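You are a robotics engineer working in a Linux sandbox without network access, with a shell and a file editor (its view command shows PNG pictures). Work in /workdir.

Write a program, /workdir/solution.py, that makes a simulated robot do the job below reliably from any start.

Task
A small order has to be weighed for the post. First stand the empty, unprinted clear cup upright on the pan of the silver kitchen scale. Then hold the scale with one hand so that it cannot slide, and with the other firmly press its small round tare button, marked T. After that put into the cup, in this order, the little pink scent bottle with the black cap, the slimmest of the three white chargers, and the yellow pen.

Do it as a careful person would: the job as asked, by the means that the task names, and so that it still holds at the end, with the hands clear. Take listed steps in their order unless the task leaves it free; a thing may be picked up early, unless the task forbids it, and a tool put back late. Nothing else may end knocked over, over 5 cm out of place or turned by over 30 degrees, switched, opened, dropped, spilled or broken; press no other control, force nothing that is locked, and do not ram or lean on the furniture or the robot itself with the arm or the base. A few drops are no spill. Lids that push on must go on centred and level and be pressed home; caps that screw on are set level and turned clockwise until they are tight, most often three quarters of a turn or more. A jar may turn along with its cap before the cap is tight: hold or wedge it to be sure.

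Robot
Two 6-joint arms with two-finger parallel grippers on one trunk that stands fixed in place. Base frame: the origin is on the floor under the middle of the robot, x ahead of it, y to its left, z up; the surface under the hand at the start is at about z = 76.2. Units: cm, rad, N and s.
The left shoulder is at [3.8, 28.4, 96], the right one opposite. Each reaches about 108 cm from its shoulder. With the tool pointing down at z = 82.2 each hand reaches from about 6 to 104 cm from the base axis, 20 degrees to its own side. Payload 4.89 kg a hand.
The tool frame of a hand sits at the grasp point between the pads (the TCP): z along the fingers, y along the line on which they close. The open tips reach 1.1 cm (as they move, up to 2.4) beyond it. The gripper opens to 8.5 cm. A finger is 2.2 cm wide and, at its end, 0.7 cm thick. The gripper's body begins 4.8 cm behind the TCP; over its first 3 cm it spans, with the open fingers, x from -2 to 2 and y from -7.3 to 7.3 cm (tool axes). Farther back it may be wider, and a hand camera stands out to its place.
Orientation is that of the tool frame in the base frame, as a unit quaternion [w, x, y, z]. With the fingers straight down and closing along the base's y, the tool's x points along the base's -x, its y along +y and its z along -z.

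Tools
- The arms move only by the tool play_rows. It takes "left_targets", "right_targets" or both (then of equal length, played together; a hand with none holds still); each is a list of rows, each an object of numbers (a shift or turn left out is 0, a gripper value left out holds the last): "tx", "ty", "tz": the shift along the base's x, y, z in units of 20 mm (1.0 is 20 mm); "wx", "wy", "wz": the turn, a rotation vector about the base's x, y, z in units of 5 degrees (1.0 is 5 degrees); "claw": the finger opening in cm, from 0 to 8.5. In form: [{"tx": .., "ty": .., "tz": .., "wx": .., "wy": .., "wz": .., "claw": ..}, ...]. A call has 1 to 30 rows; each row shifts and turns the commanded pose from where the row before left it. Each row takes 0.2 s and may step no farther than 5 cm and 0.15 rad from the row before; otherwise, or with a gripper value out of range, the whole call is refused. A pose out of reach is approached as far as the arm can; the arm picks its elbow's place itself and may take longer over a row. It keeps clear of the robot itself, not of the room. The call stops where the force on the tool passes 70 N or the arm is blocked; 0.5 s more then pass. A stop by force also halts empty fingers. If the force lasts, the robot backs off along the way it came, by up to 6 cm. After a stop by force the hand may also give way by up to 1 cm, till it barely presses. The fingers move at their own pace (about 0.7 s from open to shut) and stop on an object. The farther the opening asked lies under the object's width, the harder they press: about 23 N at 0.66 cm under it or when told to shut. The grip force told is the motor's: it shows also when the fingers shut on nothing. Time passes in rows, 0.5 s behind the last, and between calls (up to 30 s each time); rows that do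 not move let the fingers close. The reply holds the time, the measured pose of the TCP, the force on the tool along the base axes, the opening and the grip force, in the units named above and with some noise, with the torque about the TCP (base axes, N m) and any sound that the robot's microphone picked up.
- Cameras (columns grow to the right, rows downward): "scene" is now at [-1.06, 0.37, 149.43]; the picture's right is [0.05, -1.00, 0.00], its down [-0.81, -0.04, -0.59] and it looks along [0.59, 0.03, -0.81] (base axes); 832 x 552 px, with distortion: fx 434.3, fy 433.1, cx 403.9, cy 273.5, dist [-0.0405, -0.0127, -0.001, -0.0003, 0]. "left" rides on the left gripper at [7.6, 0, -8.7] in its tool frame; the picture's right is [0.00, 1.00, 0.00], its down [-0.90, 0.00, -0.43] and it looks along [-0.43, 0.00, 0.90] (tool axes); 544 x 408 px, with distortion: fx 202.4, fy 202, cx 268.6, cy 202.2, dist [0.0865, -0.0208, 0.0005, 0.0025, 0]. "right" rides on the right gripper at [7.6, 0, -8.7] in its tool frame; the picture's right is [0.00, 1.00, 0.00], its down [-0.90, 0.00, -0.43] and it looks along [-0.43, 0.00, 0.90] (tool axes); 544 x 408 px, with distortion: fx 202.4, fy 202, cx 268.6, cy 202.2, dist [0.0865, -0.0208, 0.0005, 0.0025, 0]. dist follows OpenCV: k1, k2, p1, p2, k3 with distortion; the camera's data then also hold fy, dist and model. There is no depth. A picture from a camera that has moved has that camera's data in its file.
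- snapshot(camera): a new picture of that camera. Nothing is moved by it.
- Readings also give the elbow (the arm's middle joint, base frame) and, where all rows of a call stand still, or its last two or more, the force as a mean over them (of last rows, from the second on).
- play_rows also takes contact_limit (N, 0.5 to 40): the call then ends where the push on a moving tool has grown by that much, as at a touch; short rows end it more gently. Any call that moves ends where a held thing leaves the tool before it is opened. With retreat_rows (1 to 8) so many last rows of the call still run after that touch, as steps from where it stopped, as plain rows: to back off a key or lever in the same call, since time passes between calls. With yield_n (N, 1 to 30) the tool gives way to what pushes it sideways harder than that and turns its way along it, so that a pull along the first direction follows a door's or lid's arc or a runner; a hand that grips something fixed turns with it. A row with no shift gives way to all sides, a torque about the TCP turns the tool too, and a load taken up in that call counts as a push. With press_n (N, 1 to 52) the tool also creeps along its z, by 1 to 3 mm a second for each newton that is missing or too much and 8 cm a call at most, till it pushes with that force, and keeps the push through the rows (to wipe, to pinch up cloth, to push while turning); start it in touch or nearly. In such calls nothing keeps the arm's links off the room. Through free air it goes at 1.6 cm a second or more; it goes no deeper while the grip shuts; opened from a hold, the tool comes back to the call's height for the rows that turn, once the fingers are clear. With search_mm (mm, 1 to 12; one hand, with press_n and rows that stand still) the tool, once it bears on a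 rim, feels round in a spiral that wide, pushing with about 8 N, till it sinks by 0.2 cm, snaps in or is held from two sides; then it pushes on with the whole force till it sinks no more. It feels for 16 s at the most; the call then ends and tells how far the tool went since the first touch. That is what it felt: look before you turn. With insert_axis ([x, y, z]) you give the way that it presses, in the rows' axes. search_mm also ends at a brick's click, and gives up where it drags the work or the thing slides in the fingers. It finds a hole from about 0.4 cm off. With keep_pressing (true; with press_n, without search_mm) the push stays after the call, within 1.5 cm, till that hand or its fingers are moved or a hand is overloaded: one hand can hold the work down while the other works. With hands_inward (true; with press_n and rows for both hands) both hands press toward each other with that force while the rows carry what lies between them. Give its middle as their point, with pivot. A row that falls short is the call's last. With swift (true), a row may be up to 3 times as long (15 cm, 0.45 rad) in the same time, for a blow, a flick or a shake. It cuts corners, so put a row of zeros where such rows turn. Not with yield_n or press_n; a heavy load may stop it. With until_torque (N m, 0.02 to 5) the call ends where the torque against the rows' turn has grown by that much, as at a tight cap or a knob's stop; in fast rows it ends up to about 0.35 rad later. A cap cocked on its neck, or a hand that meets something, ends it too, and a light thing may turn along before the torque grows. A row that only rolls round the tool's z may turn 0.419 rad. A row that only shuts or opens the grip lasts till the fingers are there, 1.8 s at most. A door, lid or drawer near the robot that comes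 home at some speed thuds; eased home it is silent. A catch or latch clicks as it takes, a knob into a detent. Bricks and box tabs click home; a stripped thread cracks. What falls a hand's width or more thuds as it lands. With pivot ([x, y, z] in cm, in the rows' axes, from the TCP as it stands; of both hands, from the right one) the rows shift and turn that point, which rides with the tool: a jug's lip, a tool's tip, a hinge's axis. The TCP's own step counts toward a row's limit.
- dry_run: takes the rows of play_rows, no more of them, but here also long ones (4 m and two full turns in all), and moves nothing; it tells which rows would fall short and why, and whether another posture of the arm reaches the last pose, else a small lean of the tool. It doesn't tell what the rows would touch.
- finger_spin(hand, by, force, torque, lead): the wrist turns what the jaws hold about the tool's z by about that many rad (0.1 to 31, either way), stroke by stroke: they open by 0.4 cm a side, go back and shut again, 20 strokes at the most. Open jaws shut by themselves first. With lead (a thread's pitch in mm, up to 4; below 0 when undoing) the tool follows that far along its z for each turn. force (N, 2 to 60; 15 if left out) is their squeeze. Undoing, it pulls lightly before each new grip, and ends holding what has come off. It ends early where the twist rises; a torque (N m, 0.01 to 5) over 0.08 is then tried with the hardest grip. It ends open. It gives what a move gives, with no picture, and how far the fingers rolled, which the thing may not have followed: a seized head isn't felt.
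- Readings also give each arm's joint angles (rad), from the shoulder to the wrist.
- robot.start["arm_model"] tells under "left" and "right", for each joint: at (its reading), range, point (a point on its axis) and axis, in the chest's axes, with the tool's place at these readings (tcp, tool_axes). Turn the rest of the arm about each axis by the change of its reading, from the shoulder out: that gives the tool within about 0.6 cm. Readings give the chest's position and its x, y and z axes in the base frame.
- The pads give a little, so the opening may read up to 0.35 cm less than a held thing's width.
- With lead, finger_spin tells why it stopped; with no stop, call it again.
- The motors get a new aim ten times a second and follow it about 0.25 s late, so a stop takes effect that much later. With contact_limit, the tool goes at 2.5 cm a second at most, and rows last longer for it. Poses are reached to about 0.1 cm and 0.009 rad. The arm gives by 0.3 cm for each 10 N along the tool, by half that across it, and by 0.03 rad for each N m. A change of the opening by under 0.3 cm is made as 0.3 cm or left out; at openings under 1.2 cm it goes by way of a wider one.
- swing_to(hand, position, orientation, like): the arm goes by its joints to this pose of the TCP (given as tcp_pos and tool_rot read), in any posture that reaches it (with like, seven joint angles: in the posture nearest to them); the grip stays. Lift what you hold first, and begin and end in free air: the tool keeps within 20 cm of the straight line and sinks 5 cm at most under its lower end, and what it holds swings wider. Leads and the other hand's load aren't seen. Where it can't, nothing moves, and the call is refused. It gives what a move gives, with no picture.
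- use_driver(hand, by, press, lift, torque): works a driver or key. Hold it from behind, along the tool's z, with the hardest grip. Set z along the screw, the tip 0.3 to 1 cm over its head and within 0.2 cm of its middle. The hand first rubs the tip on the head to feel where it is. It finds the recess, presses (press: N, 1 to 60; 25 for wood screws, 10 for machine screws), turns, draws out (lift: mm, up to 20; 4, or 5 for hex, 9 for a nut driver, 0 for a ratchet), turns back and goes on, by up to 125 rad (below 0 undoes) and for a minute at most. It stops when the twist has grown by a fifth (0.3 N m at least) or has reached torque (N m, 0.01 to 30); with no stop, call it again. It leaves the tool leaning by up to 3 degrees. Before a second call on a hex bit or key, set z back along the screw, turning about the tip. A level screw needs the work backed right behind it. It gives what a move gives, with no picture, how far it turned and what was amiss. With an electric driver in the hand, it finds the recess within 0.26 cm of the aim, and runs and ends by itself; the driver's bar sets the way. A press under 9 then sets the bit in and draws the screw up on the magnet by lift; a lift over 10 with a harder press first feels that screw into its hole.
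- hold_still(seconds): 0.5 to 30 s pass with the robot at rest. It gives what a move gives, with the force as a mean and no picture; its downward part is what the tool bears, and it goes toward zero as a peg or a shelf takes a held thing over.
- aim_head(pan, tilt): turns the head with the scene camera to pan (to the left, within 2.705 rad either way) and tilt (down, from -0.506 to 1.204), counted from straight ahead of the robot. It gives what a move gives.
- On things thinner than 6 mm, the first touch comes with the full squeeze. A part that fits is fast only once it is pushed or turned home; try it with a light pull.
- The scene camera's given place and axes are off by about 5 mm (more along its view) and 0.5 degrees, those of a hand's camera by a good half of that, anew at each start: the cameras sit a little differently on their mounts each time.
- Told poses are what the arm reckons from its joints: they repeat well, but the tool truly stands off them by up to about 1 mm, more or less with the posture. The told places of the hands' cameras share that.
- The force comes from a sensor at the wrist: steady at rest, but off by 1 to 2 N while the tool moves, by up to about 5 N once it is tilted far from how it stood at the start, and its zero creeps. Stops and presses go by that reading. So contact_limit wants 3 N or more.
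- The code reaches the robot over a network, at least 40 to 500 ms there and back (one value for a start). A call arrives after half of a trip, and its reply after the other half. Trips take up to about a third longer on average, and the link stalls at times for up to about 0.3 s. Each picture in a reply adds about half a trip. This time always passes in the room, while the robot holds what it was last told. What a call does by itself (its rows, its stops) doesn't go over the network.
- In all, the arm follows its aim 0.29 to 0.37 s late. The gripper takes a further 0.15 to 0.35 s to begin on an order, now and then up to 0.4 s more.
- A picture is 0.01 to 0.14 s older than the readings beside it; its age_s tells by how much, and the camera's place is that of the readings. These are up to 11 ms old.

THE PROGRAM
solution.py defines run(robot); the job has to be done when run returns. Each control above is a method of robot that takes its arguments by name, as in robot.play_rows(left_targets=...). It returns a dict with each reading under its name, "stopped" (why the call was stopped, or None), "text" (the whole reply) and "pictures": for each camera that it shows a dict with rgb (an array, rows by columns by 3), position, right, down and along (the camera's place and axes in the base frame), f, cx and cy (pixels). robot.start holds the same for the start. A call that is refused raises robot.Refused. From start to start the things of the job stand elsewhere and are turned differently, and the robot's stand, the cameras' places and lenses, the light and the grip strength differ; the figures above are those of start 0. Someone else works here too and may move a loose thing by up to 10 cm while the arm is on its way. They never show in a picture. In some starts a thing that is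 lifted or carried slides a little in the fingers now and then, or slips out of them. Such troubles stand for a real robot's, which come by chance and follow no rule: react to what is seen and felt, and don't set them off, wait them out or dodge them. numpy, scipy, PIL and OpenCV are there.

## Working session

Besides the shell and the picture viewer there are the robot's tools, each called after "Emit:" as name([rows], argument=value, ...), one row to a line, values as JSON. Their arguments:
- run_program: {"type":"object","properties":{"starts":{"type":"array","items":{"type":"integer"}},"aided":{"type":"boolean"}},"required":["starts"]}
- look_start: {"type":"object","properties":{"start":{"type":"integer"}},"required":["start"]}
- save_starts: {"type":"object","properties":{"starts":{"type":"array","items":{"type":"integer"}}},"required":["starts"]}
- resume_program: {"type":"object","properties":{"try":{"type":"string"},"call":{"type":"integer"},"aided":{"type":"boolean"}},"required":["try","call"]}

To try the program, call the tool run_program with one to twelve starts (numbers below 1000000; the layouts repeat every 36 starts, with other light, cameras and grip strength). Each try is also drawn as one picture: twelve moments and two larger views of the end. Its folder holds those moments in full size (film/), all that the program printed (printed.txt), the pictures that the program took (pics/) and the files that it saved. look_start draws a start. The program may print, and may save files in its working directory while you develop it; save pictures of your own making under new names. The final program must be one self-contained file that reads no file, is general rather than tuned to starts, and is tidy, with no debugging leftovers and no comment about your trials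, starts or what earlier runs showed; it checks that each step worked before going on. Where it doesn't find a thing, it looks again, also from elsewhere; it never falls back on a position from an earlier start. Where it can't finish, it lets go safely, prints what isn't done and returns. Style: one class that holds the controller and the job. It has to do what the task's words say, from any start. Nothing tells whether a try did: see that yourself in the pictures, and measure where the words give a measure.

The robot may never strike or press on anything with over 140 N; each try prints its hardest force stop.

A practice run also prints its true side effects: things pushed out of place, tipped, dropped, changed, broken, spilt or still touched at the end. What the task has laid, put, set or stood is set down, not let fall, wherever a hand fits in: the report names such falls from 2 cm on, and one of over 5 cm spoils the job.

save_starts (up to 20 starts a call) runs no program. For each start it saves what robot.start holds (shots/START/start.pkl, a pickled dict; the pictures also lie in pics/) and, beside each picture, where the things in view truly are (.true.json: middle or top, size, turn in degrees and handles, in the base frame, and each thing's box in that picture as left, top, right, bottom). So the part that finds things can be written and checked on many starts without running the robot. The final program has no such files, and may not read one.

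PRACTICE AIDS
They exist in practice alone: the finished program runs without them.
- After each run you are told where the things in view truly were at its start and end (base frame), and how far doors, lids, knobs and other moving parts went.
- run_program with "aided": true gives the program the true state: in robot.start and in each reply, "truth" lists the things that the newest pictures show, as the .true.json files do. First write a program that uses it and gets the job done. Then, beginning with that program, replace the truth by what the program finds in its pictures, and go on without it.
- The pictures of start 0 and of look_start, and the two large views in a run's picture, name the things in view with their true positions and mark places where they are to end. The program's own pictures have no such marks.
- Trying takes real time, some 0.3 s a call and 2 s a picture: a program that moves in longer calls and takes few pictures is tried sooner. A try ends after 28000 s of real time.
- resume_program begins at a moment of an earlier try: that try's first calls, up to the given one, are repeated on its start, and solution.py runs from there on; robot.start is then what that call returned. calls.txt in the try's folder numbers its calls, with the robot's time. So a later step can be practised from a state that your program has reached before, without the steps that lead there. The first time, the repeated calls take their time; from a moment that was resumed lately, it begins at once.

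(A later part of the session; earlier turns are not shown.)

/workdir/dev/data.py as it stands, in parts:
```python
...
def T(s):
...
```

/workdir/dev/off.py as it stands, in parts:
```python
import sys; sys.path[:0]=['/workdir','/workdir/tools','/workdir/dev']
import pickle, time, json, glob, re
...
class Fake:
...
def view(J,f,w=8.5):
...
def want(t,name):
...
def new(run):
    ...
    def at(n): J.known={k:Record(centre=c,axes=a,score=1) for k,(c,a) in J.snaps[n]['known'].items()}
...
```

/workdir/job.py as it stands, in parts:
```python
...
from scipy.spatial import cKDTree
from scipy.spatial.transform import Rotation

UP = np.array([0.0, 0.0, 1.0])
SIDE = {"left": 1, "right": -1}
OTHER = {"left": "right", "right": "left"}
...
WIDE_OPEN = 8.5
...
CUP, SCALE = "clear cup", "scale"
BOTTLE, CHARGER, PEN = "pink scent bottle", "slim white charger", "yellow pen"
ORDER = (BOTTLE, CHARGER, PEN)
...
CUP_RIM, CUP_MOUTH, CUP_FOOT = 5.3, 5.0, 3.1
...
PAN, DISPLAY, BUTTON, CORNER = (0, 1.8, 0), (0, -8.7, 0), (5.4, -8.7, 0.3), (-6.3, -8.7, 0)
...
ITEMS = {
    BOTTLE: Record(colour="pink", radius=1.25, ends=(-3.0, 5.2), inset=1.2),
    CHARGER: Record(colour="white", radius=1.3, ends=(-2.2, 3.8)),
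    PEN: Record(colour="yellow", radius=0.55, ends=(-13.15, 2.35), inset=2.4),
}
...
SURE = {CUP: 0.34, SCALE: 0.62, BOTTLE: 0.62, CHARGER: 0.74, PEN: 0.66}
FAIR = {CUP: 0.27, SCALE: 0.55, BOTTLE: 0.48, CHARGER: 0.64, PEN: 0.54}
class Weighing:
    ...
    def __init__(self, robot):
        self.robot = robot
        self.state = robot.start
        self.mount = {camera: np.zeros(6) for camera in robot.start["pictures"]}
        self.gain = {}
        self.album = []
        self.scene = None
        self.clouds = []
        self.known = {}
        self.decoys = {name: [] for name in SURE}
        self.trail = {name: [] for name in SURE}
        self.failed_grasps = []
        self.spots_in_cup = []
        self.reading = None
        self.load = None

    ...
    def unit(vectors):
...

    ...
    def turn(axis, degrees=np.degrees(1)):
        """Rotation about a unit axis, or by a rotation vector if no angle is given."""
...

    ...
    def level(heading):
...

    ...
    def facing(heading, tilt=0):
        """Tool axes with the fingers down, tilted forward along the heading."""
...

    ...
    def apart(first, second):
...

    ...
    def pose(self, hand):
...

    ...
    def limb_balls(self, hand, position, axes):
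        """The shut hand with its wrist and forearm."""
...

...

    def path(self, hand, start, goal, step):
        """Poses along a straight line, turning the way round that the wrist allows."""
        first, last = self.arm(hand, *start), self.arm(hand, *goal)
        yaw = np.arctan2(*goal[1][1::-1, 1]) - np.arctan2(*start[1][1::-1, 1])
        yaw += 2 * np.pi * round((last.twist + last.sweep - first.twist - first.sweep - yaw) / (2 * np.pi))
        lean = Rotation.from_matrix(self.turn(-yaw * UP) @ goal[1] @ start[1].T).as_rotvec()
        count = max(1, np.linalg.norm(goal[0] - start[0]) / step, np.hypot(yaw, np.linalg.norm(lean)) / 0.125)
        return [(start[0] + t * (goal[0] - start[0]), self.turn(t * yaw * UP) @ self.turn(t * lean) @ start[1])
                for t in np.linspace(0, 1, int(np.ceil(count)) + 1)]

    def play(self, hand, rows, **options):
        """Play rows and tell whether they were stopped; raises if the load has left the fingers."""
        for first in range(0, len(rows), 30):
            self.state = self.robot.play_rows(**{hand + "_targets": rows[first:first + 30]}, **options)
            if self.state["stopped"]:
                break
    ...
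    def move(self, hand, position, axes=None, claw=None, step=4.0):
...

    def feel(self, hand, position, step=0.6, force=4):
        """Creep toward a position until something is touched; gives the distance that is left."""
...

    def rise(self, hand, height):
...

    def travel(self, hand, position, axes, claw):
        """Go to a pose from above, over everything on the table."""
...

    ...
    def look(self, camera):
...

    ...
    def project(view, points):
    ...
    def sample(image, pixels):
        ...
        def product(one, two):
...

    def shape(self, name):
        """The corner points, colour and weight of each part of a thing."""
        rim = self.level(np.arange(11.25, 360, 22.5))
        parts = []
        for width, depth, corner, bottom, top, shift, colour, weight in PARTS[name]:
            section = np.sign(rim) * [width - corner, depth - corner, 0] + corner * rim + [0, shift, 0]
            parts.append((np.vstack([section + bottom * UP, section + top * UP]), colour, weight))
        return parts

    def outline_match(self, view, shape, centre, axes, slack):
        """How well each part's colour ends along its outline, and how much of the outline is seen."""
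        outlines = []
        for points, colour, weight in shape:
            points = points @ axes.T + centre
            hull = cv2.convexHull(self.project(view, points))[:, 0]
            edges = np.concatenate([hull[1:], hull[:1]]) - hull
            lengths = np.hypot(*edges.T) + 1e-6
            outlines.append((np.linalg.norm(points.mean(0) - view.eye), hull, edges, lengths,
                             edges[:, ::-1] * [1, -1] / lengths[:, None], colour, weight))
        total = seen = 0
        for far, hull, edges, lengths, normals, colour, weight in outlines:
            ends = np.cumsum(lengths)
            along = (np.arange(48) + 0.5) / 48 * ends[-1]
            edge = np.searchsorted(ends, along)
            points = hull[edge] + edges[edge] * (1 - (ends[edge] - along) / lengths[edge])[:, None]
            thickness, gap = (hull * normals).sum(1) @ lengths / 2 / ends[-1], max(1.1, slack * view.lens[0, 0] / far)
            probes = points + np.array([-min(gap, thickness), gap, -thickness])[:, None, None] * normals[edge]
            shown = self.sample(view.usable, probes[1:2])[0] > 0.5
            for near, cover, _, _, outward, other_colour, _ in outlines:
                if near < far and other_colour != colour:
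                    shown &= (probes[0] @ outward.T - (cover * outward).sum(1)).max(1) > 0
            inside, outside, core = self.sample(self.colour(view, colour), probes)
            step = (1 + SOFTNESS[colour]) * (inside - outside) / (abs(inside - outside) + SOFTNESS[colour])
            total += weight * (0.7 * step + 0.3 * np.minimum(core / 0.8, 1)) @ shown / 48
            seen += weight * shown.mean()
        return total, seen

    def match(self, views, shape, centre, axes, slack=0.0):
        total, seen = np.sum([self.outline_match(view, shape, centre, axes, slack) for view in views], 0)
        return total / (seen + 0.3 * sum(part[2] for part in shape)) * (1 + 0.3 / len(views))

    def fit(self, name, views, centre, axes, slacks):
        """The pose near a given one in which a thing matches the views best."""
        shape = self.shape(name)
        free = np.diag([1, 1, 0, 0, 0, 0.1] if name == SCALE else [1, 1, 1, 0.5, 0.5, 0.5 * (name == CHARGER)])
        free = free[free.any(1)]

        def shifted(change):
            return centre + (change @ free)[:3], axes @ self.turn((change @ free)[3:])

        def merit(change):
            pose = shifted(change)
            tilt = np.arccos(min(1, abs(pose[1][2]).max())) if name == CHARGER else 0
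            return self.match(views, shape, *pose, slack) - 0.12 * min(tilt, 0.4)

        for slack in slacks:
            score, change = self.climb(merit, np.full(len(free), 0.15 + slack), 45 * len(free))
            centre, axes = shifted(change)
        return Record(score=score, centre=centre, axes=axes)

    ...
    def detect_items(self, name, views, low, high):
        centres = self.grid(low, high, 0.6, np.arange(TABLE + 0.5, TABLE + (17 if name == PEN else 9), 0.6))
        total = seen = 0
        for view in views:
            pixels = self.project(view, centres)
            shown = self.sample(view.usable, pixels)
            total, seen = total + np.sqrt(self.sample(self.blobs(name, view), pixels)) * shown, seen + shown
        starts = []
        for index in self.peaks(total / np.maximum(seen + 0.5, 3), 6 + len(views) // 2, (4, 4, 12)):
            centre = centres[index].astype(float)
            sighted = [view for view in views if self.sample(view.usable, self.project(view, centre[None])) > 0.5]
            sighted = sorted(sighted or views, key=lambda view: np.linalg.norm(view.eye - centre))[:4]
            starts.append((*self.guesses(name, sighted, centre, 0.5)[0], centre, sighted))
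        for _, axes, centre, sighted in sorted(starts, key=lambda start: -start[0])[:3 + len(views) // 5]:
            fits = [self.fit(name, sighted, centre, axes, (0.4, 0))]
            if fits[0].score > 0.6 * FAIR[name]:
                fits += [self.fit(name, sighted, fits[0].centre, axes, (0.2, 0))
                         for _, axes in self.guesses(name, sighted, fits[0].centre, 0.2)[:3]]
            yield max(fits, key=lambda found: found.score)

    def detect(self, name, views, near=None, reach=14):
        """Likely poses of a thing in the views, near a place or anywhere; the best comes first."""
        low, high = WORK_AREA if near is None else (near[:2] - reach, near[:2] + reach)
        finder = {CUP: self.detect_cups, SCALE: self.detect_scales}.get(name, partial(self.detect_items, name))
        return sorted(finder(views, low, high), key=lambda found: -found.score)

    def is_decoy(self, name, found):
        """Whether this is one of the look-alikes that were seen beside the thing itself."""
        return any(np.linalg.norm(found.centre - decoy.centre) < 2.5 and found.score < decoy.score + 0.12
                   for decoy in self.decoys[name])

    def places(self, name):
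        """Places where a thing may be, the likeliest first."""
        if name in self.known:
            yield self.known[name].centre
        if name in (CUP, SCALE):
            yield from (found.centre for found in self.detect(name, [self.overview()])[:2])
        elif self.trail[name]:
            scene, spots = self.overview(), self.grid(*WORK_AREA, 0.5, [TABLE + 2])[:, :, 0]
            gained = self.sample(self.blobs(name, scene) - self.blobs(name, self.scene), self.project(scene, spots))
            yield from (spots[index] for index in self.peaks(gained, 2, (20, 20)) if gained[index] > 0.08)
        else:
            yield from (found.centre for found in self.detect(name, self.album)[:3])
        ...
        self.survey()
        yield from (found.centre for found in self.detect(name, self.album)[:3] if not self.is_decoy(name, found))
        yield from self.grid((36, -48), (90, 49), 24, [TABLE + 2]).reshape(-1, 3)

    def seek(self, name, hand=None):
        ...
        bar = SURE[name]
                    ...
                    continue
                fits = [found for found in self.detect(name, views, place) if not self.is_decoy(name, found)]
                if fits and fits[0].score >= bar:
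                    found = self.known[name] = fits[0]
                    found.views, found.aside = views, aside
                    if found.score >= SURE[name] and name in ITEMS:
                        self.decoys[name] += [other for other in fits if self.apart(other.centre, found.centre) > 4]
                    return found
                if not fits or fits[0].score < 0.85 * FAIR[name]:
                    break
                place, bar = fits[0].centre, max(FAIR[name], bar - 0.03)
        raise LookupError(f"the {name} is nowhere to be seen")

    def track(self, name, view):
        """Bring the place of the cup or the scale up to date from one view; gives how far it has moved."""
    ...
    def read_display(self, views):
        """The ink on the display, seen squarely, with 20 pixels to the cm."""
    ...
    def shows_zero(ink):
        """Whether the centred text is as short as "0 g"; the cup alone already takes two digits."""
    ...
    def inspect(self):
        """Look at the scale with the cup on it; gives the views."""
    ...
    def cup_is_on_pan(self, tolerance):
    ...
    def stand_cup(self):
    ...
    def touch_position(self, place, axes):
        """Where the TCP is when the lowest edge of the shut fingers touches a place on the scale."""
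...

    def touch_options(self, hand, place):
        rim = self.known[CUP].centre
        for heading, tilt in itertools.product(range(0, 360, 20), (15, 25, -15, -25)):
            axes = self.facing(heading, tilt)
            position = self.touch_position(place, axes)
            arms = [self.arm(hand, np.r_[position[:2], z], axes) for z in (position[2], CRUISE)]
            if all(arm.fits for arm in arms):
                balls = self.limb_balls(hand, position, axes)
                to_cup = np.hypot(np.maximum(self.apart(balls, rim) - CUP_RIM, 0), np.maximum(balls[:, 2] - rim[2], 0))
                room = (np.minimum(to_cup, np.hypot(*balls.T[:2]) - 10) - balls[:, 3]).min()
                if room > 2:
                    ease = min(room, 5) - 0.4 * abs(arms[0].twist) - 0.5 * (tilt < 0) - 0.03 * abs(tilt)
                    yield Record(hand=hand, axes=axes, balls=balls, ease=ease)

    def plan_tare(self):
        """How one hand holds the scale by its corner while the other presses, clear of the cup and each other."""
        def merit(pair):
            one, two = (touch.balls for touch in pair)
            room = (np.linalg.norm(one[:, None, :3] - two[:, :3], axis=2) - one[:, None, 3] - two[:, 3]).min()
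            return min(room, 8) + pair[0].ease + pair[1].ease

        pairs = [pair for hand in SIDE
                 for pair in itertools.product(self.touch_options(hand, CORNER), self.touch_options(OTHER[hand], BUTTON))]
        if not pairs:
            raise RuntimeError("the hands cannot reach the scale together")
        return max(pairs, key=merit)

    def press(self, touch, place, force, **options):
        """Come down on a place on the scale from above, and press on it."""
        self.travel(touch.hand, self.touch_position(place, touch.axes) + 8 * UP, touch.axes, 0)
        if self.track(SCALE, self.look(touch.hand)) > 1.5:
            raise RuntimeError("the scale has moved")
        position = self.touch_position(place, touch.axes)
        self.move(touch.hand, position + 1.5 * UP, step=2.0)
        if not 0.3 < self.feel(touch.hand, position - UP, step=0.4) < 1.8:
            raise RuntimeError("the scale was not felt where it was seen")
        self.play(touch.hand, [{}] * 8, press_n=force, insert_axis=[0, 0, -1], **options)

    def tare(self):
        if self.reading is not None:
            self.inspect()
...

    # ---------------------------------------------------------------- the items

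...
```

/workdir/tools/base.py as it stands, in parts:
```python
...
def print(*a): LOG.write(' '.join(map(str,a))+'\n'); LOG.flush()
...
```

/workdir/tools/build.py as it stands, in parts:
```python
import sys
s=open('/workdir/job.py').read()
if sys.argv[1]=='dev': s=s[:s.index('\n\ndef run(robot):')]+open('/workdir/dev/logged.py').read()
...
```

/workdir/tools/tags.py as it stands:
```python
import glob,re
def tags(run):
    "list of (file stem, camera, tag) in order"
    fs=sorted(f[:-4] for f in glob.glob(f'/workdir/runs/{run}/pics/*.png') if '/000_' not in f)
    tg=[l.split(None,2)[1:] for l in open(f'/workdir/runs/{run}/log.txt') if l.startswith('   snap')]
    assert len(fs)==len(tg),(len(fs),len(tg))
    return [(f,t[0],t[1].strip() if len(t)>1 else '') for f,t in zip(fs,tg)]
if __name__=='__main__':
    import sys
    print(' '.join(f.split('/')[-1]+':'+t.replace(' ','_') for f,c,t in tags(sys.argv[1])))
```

```bash
cd /workdir; cat > tools/ed.py <<'E'
class Ed:
    def __init__(s,f='/workdir/job.py'): s.f=f; s.s=open(f).read()
    def rep(s,a,b):
        assert s.s.count(a)==1,(s.s.count(a),a); s.s=s.s.replace(a,b)
    def span(s,a,b,new):
        assert s.s.count(a)==1,(s.s.count(a),a); i=s.s.index(a); j=s.s.index(b,i+len(a)); s.s=s.s[:i]+new+s.s[j:]
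    def method(s,name,new):
        "replace a whole method"
        import re
        m=re.search(r'(    @staticmethod\n)?    def %s\(.*?\n\n(?=    (def |@|# ---)|\n?def run)'%name,s.s,re.S); assert m,name
        s.s=s.s[:m.start()]+(new.strip('\n')+'\n\n' if new else '')+s.s[m.end():]
    def save(s): open(s.f,'w').write(s.s); compile(s.s,s.f,'exec')
E
python - <<'E'
import sys; sys.path.insert(0,'/workdir/tools')
from ed import Ed
e=Ed()
e.method('path','''
    def path(self, hand, start, goal, step):
        """Poses along a straight line. The tool leans over directly, and spins the way round that the wrist allows."""
        leans, headings, turns = [], [], []
        for position, axes in (start, goal):
            leans.append(np.arccos(min(1, -axes[2, 2])) * self.unit(np.cross(axes[:, 2], UP)))
            headings.append(np.degrees(np.arctan2(*(self.turn(-leans[-1]) @ -axes[:, 0])[1::-1])))
            arm = self.arm(hand, position, axes)
            turns.append(np.degrees(arm.sweep + arm.twist))
        headings[1] += 360 * round((turns[1] - turns[0] - headings[1] + headings[0]) / 360)
        angle = np.hypot(np.radians(headings[1] - headings[0]), np.linalg.norm(leans[1] - leans[0]))
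        count = int(np.ceil(max(1, np.linalg.norm(goal[0] - start[0]) / step, angle / 0.12))) + 1
        stages = (np.linspace(*ends, count) for ends in ((start[0], goal[0]), leans, headings))
        return [(position, self.turn(lean) @ self.facing(heading)) for position, lean, heading in zip(*stages)]
''')
e.method('park','''
    def parking(self, hand):
        return np.array([48.0, 52.0 * SIDE[hand], 112.0]), self.facing(0)

    def park(self, *hands):
        for hand in hands:
            if np.linalg.norm(self.pose(hand)[0] - self.parking(hand)[0]) > 1:
                self.travel(hand, *self.parking(hand), WIDE_OPEN)
''')
e.rep('''    def shape(self, name):
''','''    def shape(self, name, girth=1.0):
''')
e.rep('''            section = np.sign(rim) * [width - corner, depth - corner, 0] + corner * rim + [0, shift, 0]
''','''            section = girth * (np.sign(rim) * [width - corner, depth - corner, 0] + corner * rim) + [0, shift, 0]
''')
e.rep('''        """How well each part's colour ends along its outline, and how much of the outline is seen."""
''','''        """For each part: how well its colour ends at its outline, how much of that is seen, and its colour."""
''')
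e.rep("        total = seen = 0\n        for far, hull,","        results = []\n        for far, hull,")
e.rep('''            shown = self.sample(view.usable, probes[1:2])[0] > 0.5
''','''            usable = self.sample(view.usable, probes[1:2])[0] > 0.5
            shown = usable.copy()
''')
e.rep('''            total += weight * (0.7 * step + 0.3 * np.minimum(core / 0.8, 1)) @ shown / 48
            seen += weight * shown.mean()
        return total, seen
''','''            quality = 0.7 * step + 0.3 * np.minimum(core / 0.8, 1)
            results.append((weight * quality @ shown, weight * shown.sum(), core @ usable, usable.sum()))
        return np.array(results) / 48
''')
e.method('match','''
    def match(self, views, shape, centre, axes, slack=0.0):
        """A score up to about 1 for a thing in a pose. Its lesser parts (cap, prongs, barrel) have to be there."""
        total, seen, colour, usable = sum(self.outline_match(view, shape, centre, axes, slack) for view in views).T
        score = total.sum() / (seen.sum() + 0.3 * sum(part[2] for part in shape)) * (1 + 0.3 / len(views))
        return score * np.interp((colour[1:].sum() + 0.02) / (usable[1:].sum() + 0.04), (0.05, 0.38), (0.45, 1))
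''')
e.rep('''    def fit(self, name, views, centre, axes, slacks):
        """The pose near a given one in which a thing matches the views best."""
        shape = self.shape(name)
''','''    def fit(self, name, views, centre, axes, slacks, girth=1.0):
        """The pose near a given one in which a thing matches the views best."""
        shape = self.shape(name, girth)
''')
e.rep("6 + len(views) // 2, (4, 4, 12)","2 * len(views) + 2, (4, 4, 12)")
e.rep('''            yield max(fits, key=lambda found: found.score)
''','''            best = max(fits, key=lambda found: found.score)
            # What a bulkier shape fits as well is one of the other chargers.
            if name == CHARGER and self.fit(name, sighted, best.centre, best.axes, (0.3, 0), 1.3).score > best.score:
                best.score *= 0.7
            yield best
''')
e.method('is_decoy','')
e.rep("        self.decoys = {name: [] for name in SURE}\n","")
e.rep(" if not self.is_decoy(name, found))\n        yield from self.grid",")\n        yield from self.grid")
e.rep('''                fits = [found for found in self.detect(name, views, place) if not self.is_decoy(name, found)]
                if fits and fits[0].score >= bar:
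                    found = self.known[name] = fits[0]
                    found.views, found.aside = views, aside
                    if found.score >= SURE[name] and name in ITEMS:
                        self.decoys[name] += [other for other in fits if self.apart(other.centre, found.centre) > 4]
                    return found
                if not fits or fits[0].score < 0.85 * FAIR[name]:
                    break
                place, bar = fits[0].centre, max(FAIR[name], bar - 0.03)
''','''                found = self.detect(name, views, place)[0]
                if found.score >= bar:
                    found.views, found.aside = views, aside
                    self.known[name] = found
                    return found
                if found.score < 0.75 * FAIR[name]:
                    break
                place, bar = found.centre, max(FAIR[name], bar - 0.03)
''')
e.rep('''        return sorted(finder(views, low, high), key=lambda found: -found.score)
''','''        fits = sorted(finder(views, low, high), key=lambda found: -found.score)
        return [found for rank, found in enumerate(fits)
                if all(self.apart(found.centre, better.centre) > 2 for better in fits[:rank])]
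''')
# taring
e.span('    def touch_options(self','    # ---------------------------------------------------------------- the items','''    def touch_options(self, hand, place):
        rim = self.known[CUP].centre
        for heading, tilt in itertools.product(range(0, 360, 20), (15, 25, 35, -15, -25)):
            axes = self.facing(heading, tilt)
            position = self.touch_position(place, axes)
            above = np.r_[position[:2], rim[2] + 6.5]
            arms = [self.arm(hand, station, axes) for station in (position, above)]
            if all(arm.fits for arm in arms):
                balls = self.limb_balls(hand, position, axes)
                to_cup = np.hypot(np.maximum(self.apart(balls, rim) - CUP_RIM, 0), np.maximum(balls[:, 2] - rim[2], 0))
                room = (np.minimum(to_cup, np.hypot(*balls.T[:2]) - 10) - balls[:, 3]).min()
                if room > 1.8:
                    ease = min(room, 5) - 0.4 * abs(arms[0].twist) - 0.5 * (tilt < 0) - 0.05 * abs(tilt)
                    yield Record(hand=hand, place=place, above=above, axes=axes, balls=balls, ease=ease)

    def plan_tare(self):
        """How one hand holds the scale by its corner while the other presses, clear of the cup and each other."""
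        def merit(holder, presser, balls):
            gaps = cdist(holder.balls[:, :3], balls[:, :3]) - holder.balls[:, 3:] - balls[:, 3]
            return np.interp(gaps.min(), (-10, 4, 8), (-40, 4, 8)) + holder.ease + presser.ease

        def way_in(touch):
            poses = self.path(touch.hand, self.parking(touch.hand), (touch.above, touch.axes), 6.0)[-8:]
            lowered = [touch.balls + [0, 0, lift, 0] for lift in (0, 4, 8, 12)]
            return np.vstack(lowered + [self.limb_balls(touch.hand, *pose) for pose in poses])

        pairs = [pair for hand in SIDE for pair in itertools.product(self.touch_options(hand, CORNER),
                                                                     self.touch_options(OTHER[hand], BUTTON))]
        if not pairs:
            raise RuntimeError("the hands cannot reach the scale together")
        pairs.sort(key=lambda pair: -merit(*pair, pair[1].balls))
        return max(pairs[:200], key=lambda pair: merit(*pair, way_in(pair[1])))

    def press(self, touch, force, **options):
        """Come down on a place on the scale, and press on it."""
        self.move(touch.hand, touch.above, touch.axes, 0)
        self.move(touch.hand, self.touch_position(touch.place, touch.axes) + 8 * UP, step=2.0)
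        if self.track(SCALE, self.look(touch.hand)) > 1.5:
            raise RuntimeError("the scale has moved")
        position = self.touch_position(touch.place, touch.axes)
        self.move(touch.hand, position + 1.5 * UP, step=2.0)
        if not 0.3 < self.feel(touch.hand, position - UP, step=0.4) < 1.8:
            raise RuntimeError("the scale was not felt where it was seen")
        self.play(touch.hand, [{}] * 8, press_n=force, insert_axis=[0, 0, -1], **options)

    def tare(self):
        self.inspect()
        if not self.cup_is_on_pan(3.5):
            self.stand_cup()
        holder, presser = self.plan_tare()
        self.park(*SIDE)
        try:
            self.press(holder, 14, keep_pressing=True)
            if self.state[holder.hand + "_wrist_force"][2] < 8:
                raise RuntimeError("the scale is not held down")
            self.press(presser, 22)
        finally:
            for touch in (presser, holder):
                self.rise(touch.hand, touch.above[2])
                self.move(touch.hand, *self.parking(touch.hand))
        self.reading = self.read_display(self.inspect())
        if not self.shows_zero(self.reading):
            raise RuntimeError("the display does not show zero")

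''')
e.rep("from scipy.spatial.transform","from scipy.spatial.distance import cdist\nfrom scipy.spatial.transform")
e.save()
E
cat > /tmp/b.py <<'E'
import sys; sys.path.insert(0,'/workdir/dev')
from off import *
for run in ('012_start0','012_start17'):
    J=new(run); V=[J.v(n) for n in range(12)]
    for name in ORDER:
        t0=time.time(); c0,ax=want(J.t,name); F=J.detect(name,V); print(run,name,'%.1f'%(time.time()-t0),' | '.join('%.2f %s'%(f.score,f.centre-c0) for f in F))
    ims=[]
    for v in V[:6]:
        im=v.rgb[...,::-1].copy(); u=J.project(v,want(J.t,PEN)[0][None])[0]; cv2.circle(im,(int(u[0]),int(u[1])),20,(0,255,0)); ims.append(im[:340])
    cv2.imwrite('/workdir/view/%s.png'%run,np.vstack([np.hstack(ims[:3]),np.hstack(ims[3:])]))
    for n in J.idx('inspect')[3:4]: J.at(n)
    t0=time.time(); h,p=J.plan_tare(); print(h.hand,h.axes[:,2],h.ease,p.axes[:,2],p.ease,time.time()-t0)
J=new('012_start0')
for n,a,c in ((PEN,54,(89,-1)),(PEN,57,(78,3)),(PEN,65,(89,-2)),(CHARGER,42,(60,29)),(CHARGER,45,(60,29)),(CHARGER,50,(30,-10)),(BOTTLE,33,(83,37))):
    print(n,' | '.join('%.2f %s'%(f.score,f.centre) for f in J.detect(n,[J.v(a+i) for i in range(3)],np.array(c))))
# path check
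rng=np.random.default_rng(0); worst=0
for _ in range(300):
    P=[(np.array([rng.uniform(35,80),rng.uniform(-20,50),105]),J.turn(J.level(rng.uniform(0,360)),rng.uniform(0,45))@J.facing(rng.uniform(-180,180))) for _ in range(2)]
    if not all(J.arm('left',*p).fits for p in P): continue
    Q=J.path('left',*P,4); assert np.allclose(Q[0][1],P[0][1],atol=1e-6) and np.allclose(Q[-1][1],P[1][1],atol=1e-6)
    worst=max(worst,max(np.linalg.norm(Rotation.from_matrix(b[1]@a[1].T).as_rotvec()) for a,b in zip(Q,Q[1:])))
    tw=[J.arm('left',*q).twist for q in Q]
    if max(map(abs,tw))>3.0: print('twist',np.round(tw,2))
print(worst)
E
python /tmp/b.py; python tools/mont.py view/a.png 1 0.8 view/012_start0.png view/012_start17.png
```

```text
012_start0 pink scent bottle 6.4 0.71 [ 0.09  0.08 -0.03] | 0.36 [-20.11 -10.59  -0.49] | 0.33 [-20.26 -14.12  -3.61] | 0.32 [-23.39 -10.34   0.68]
012_start0 slim white charger 8.4 0.78 [-0.01  0.08 -0.08] | 0.77 [32.43 37.11  3.05] | 0.72 [31.6  34.89  4.21] | 0.71 [33.56 39.15  1.88]
012_start0 yellow pen 4.2 0.80 [ 0.02  0.07 -0.35] | 0.39 [ -9.29 -24.81  -6.89] | 0.39 [ 4.57  3.8  -4.26] | 0.26 [ -5.65 -41.34  -5.03] | 0.26 [ -6.98 -38.91  -3.99]
right [-0.57  0.   -0.82] 2.1559028996588716 [ 0.21 -0.37 -0.91] 2.964737703280522 0.6745972633361816
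012_start17 pink scent bottle 4.9 0.85 [-0.01 -0.16  0.28] | 0.31 [ -5.36 -22.47  -2.76] | 0.25 [ -5.17 -20.18  -2.97]
012_start17 slim white charger 7.1 0.81 [ 0.01 -0.17  0.44] | 0.74 [-3.37 49.44  3.33] | 0.69 [-1.78 53.04  0.61] | 0.62 [ 31.13 -27.26  -1.74] | 0.60 [ 34.3  -30.34  -1.78]
012_start17 yellow pen 6.3 0.67 [ 0.04 -0.05  0.18] | 0.48 [ 10.12 -24.11 -10.31] | 0.47 [  8.17 -29.75  -7.12] | 0.43 [ 10.4  -26.11  -6.5 ] | 0.41 [-4.7  -5.65  3.73]
right [-0.29  0.5  -0.82] 0.2845487500031836 [ 0.07 -0.42 -0.91] 3.0237825524583872 1.0862977504730225
yellow pen 0.57 [79.98  3.31 83.19] | 0.29 [90.13 -0.43 83.83] | 0.26 [89.04 -4.48 86.17]
yellow pen 0.53 [77.92  3.78 82.04] | 0.39 [88.24 -6.06 86.13] | 0.28 [82.29  4.4  82.88]
yellow pen 0.58 [81.66  3.48 84.15] | 0.30 [91.13  2.94 82.21] | 0.29 [87.12  2.01 85.6 ]
slim white charger 0.85 [60.49 29.1  79.44] | 0.42 [59.33 19.23 80.17]
slim white charger 0.84 [60.47 29.12 79.47] | 0.37 [65.45 27.04 84.67]
slim white charger 0.51 [23.76 -0.41 76.82] | 0.45 [29.63 -0.16 77.01] | 0.45 [27.52  0.51 77.14]
pink scent bottle 0.80 [83.62 37.27 78.94]
0.12665325018699639
```

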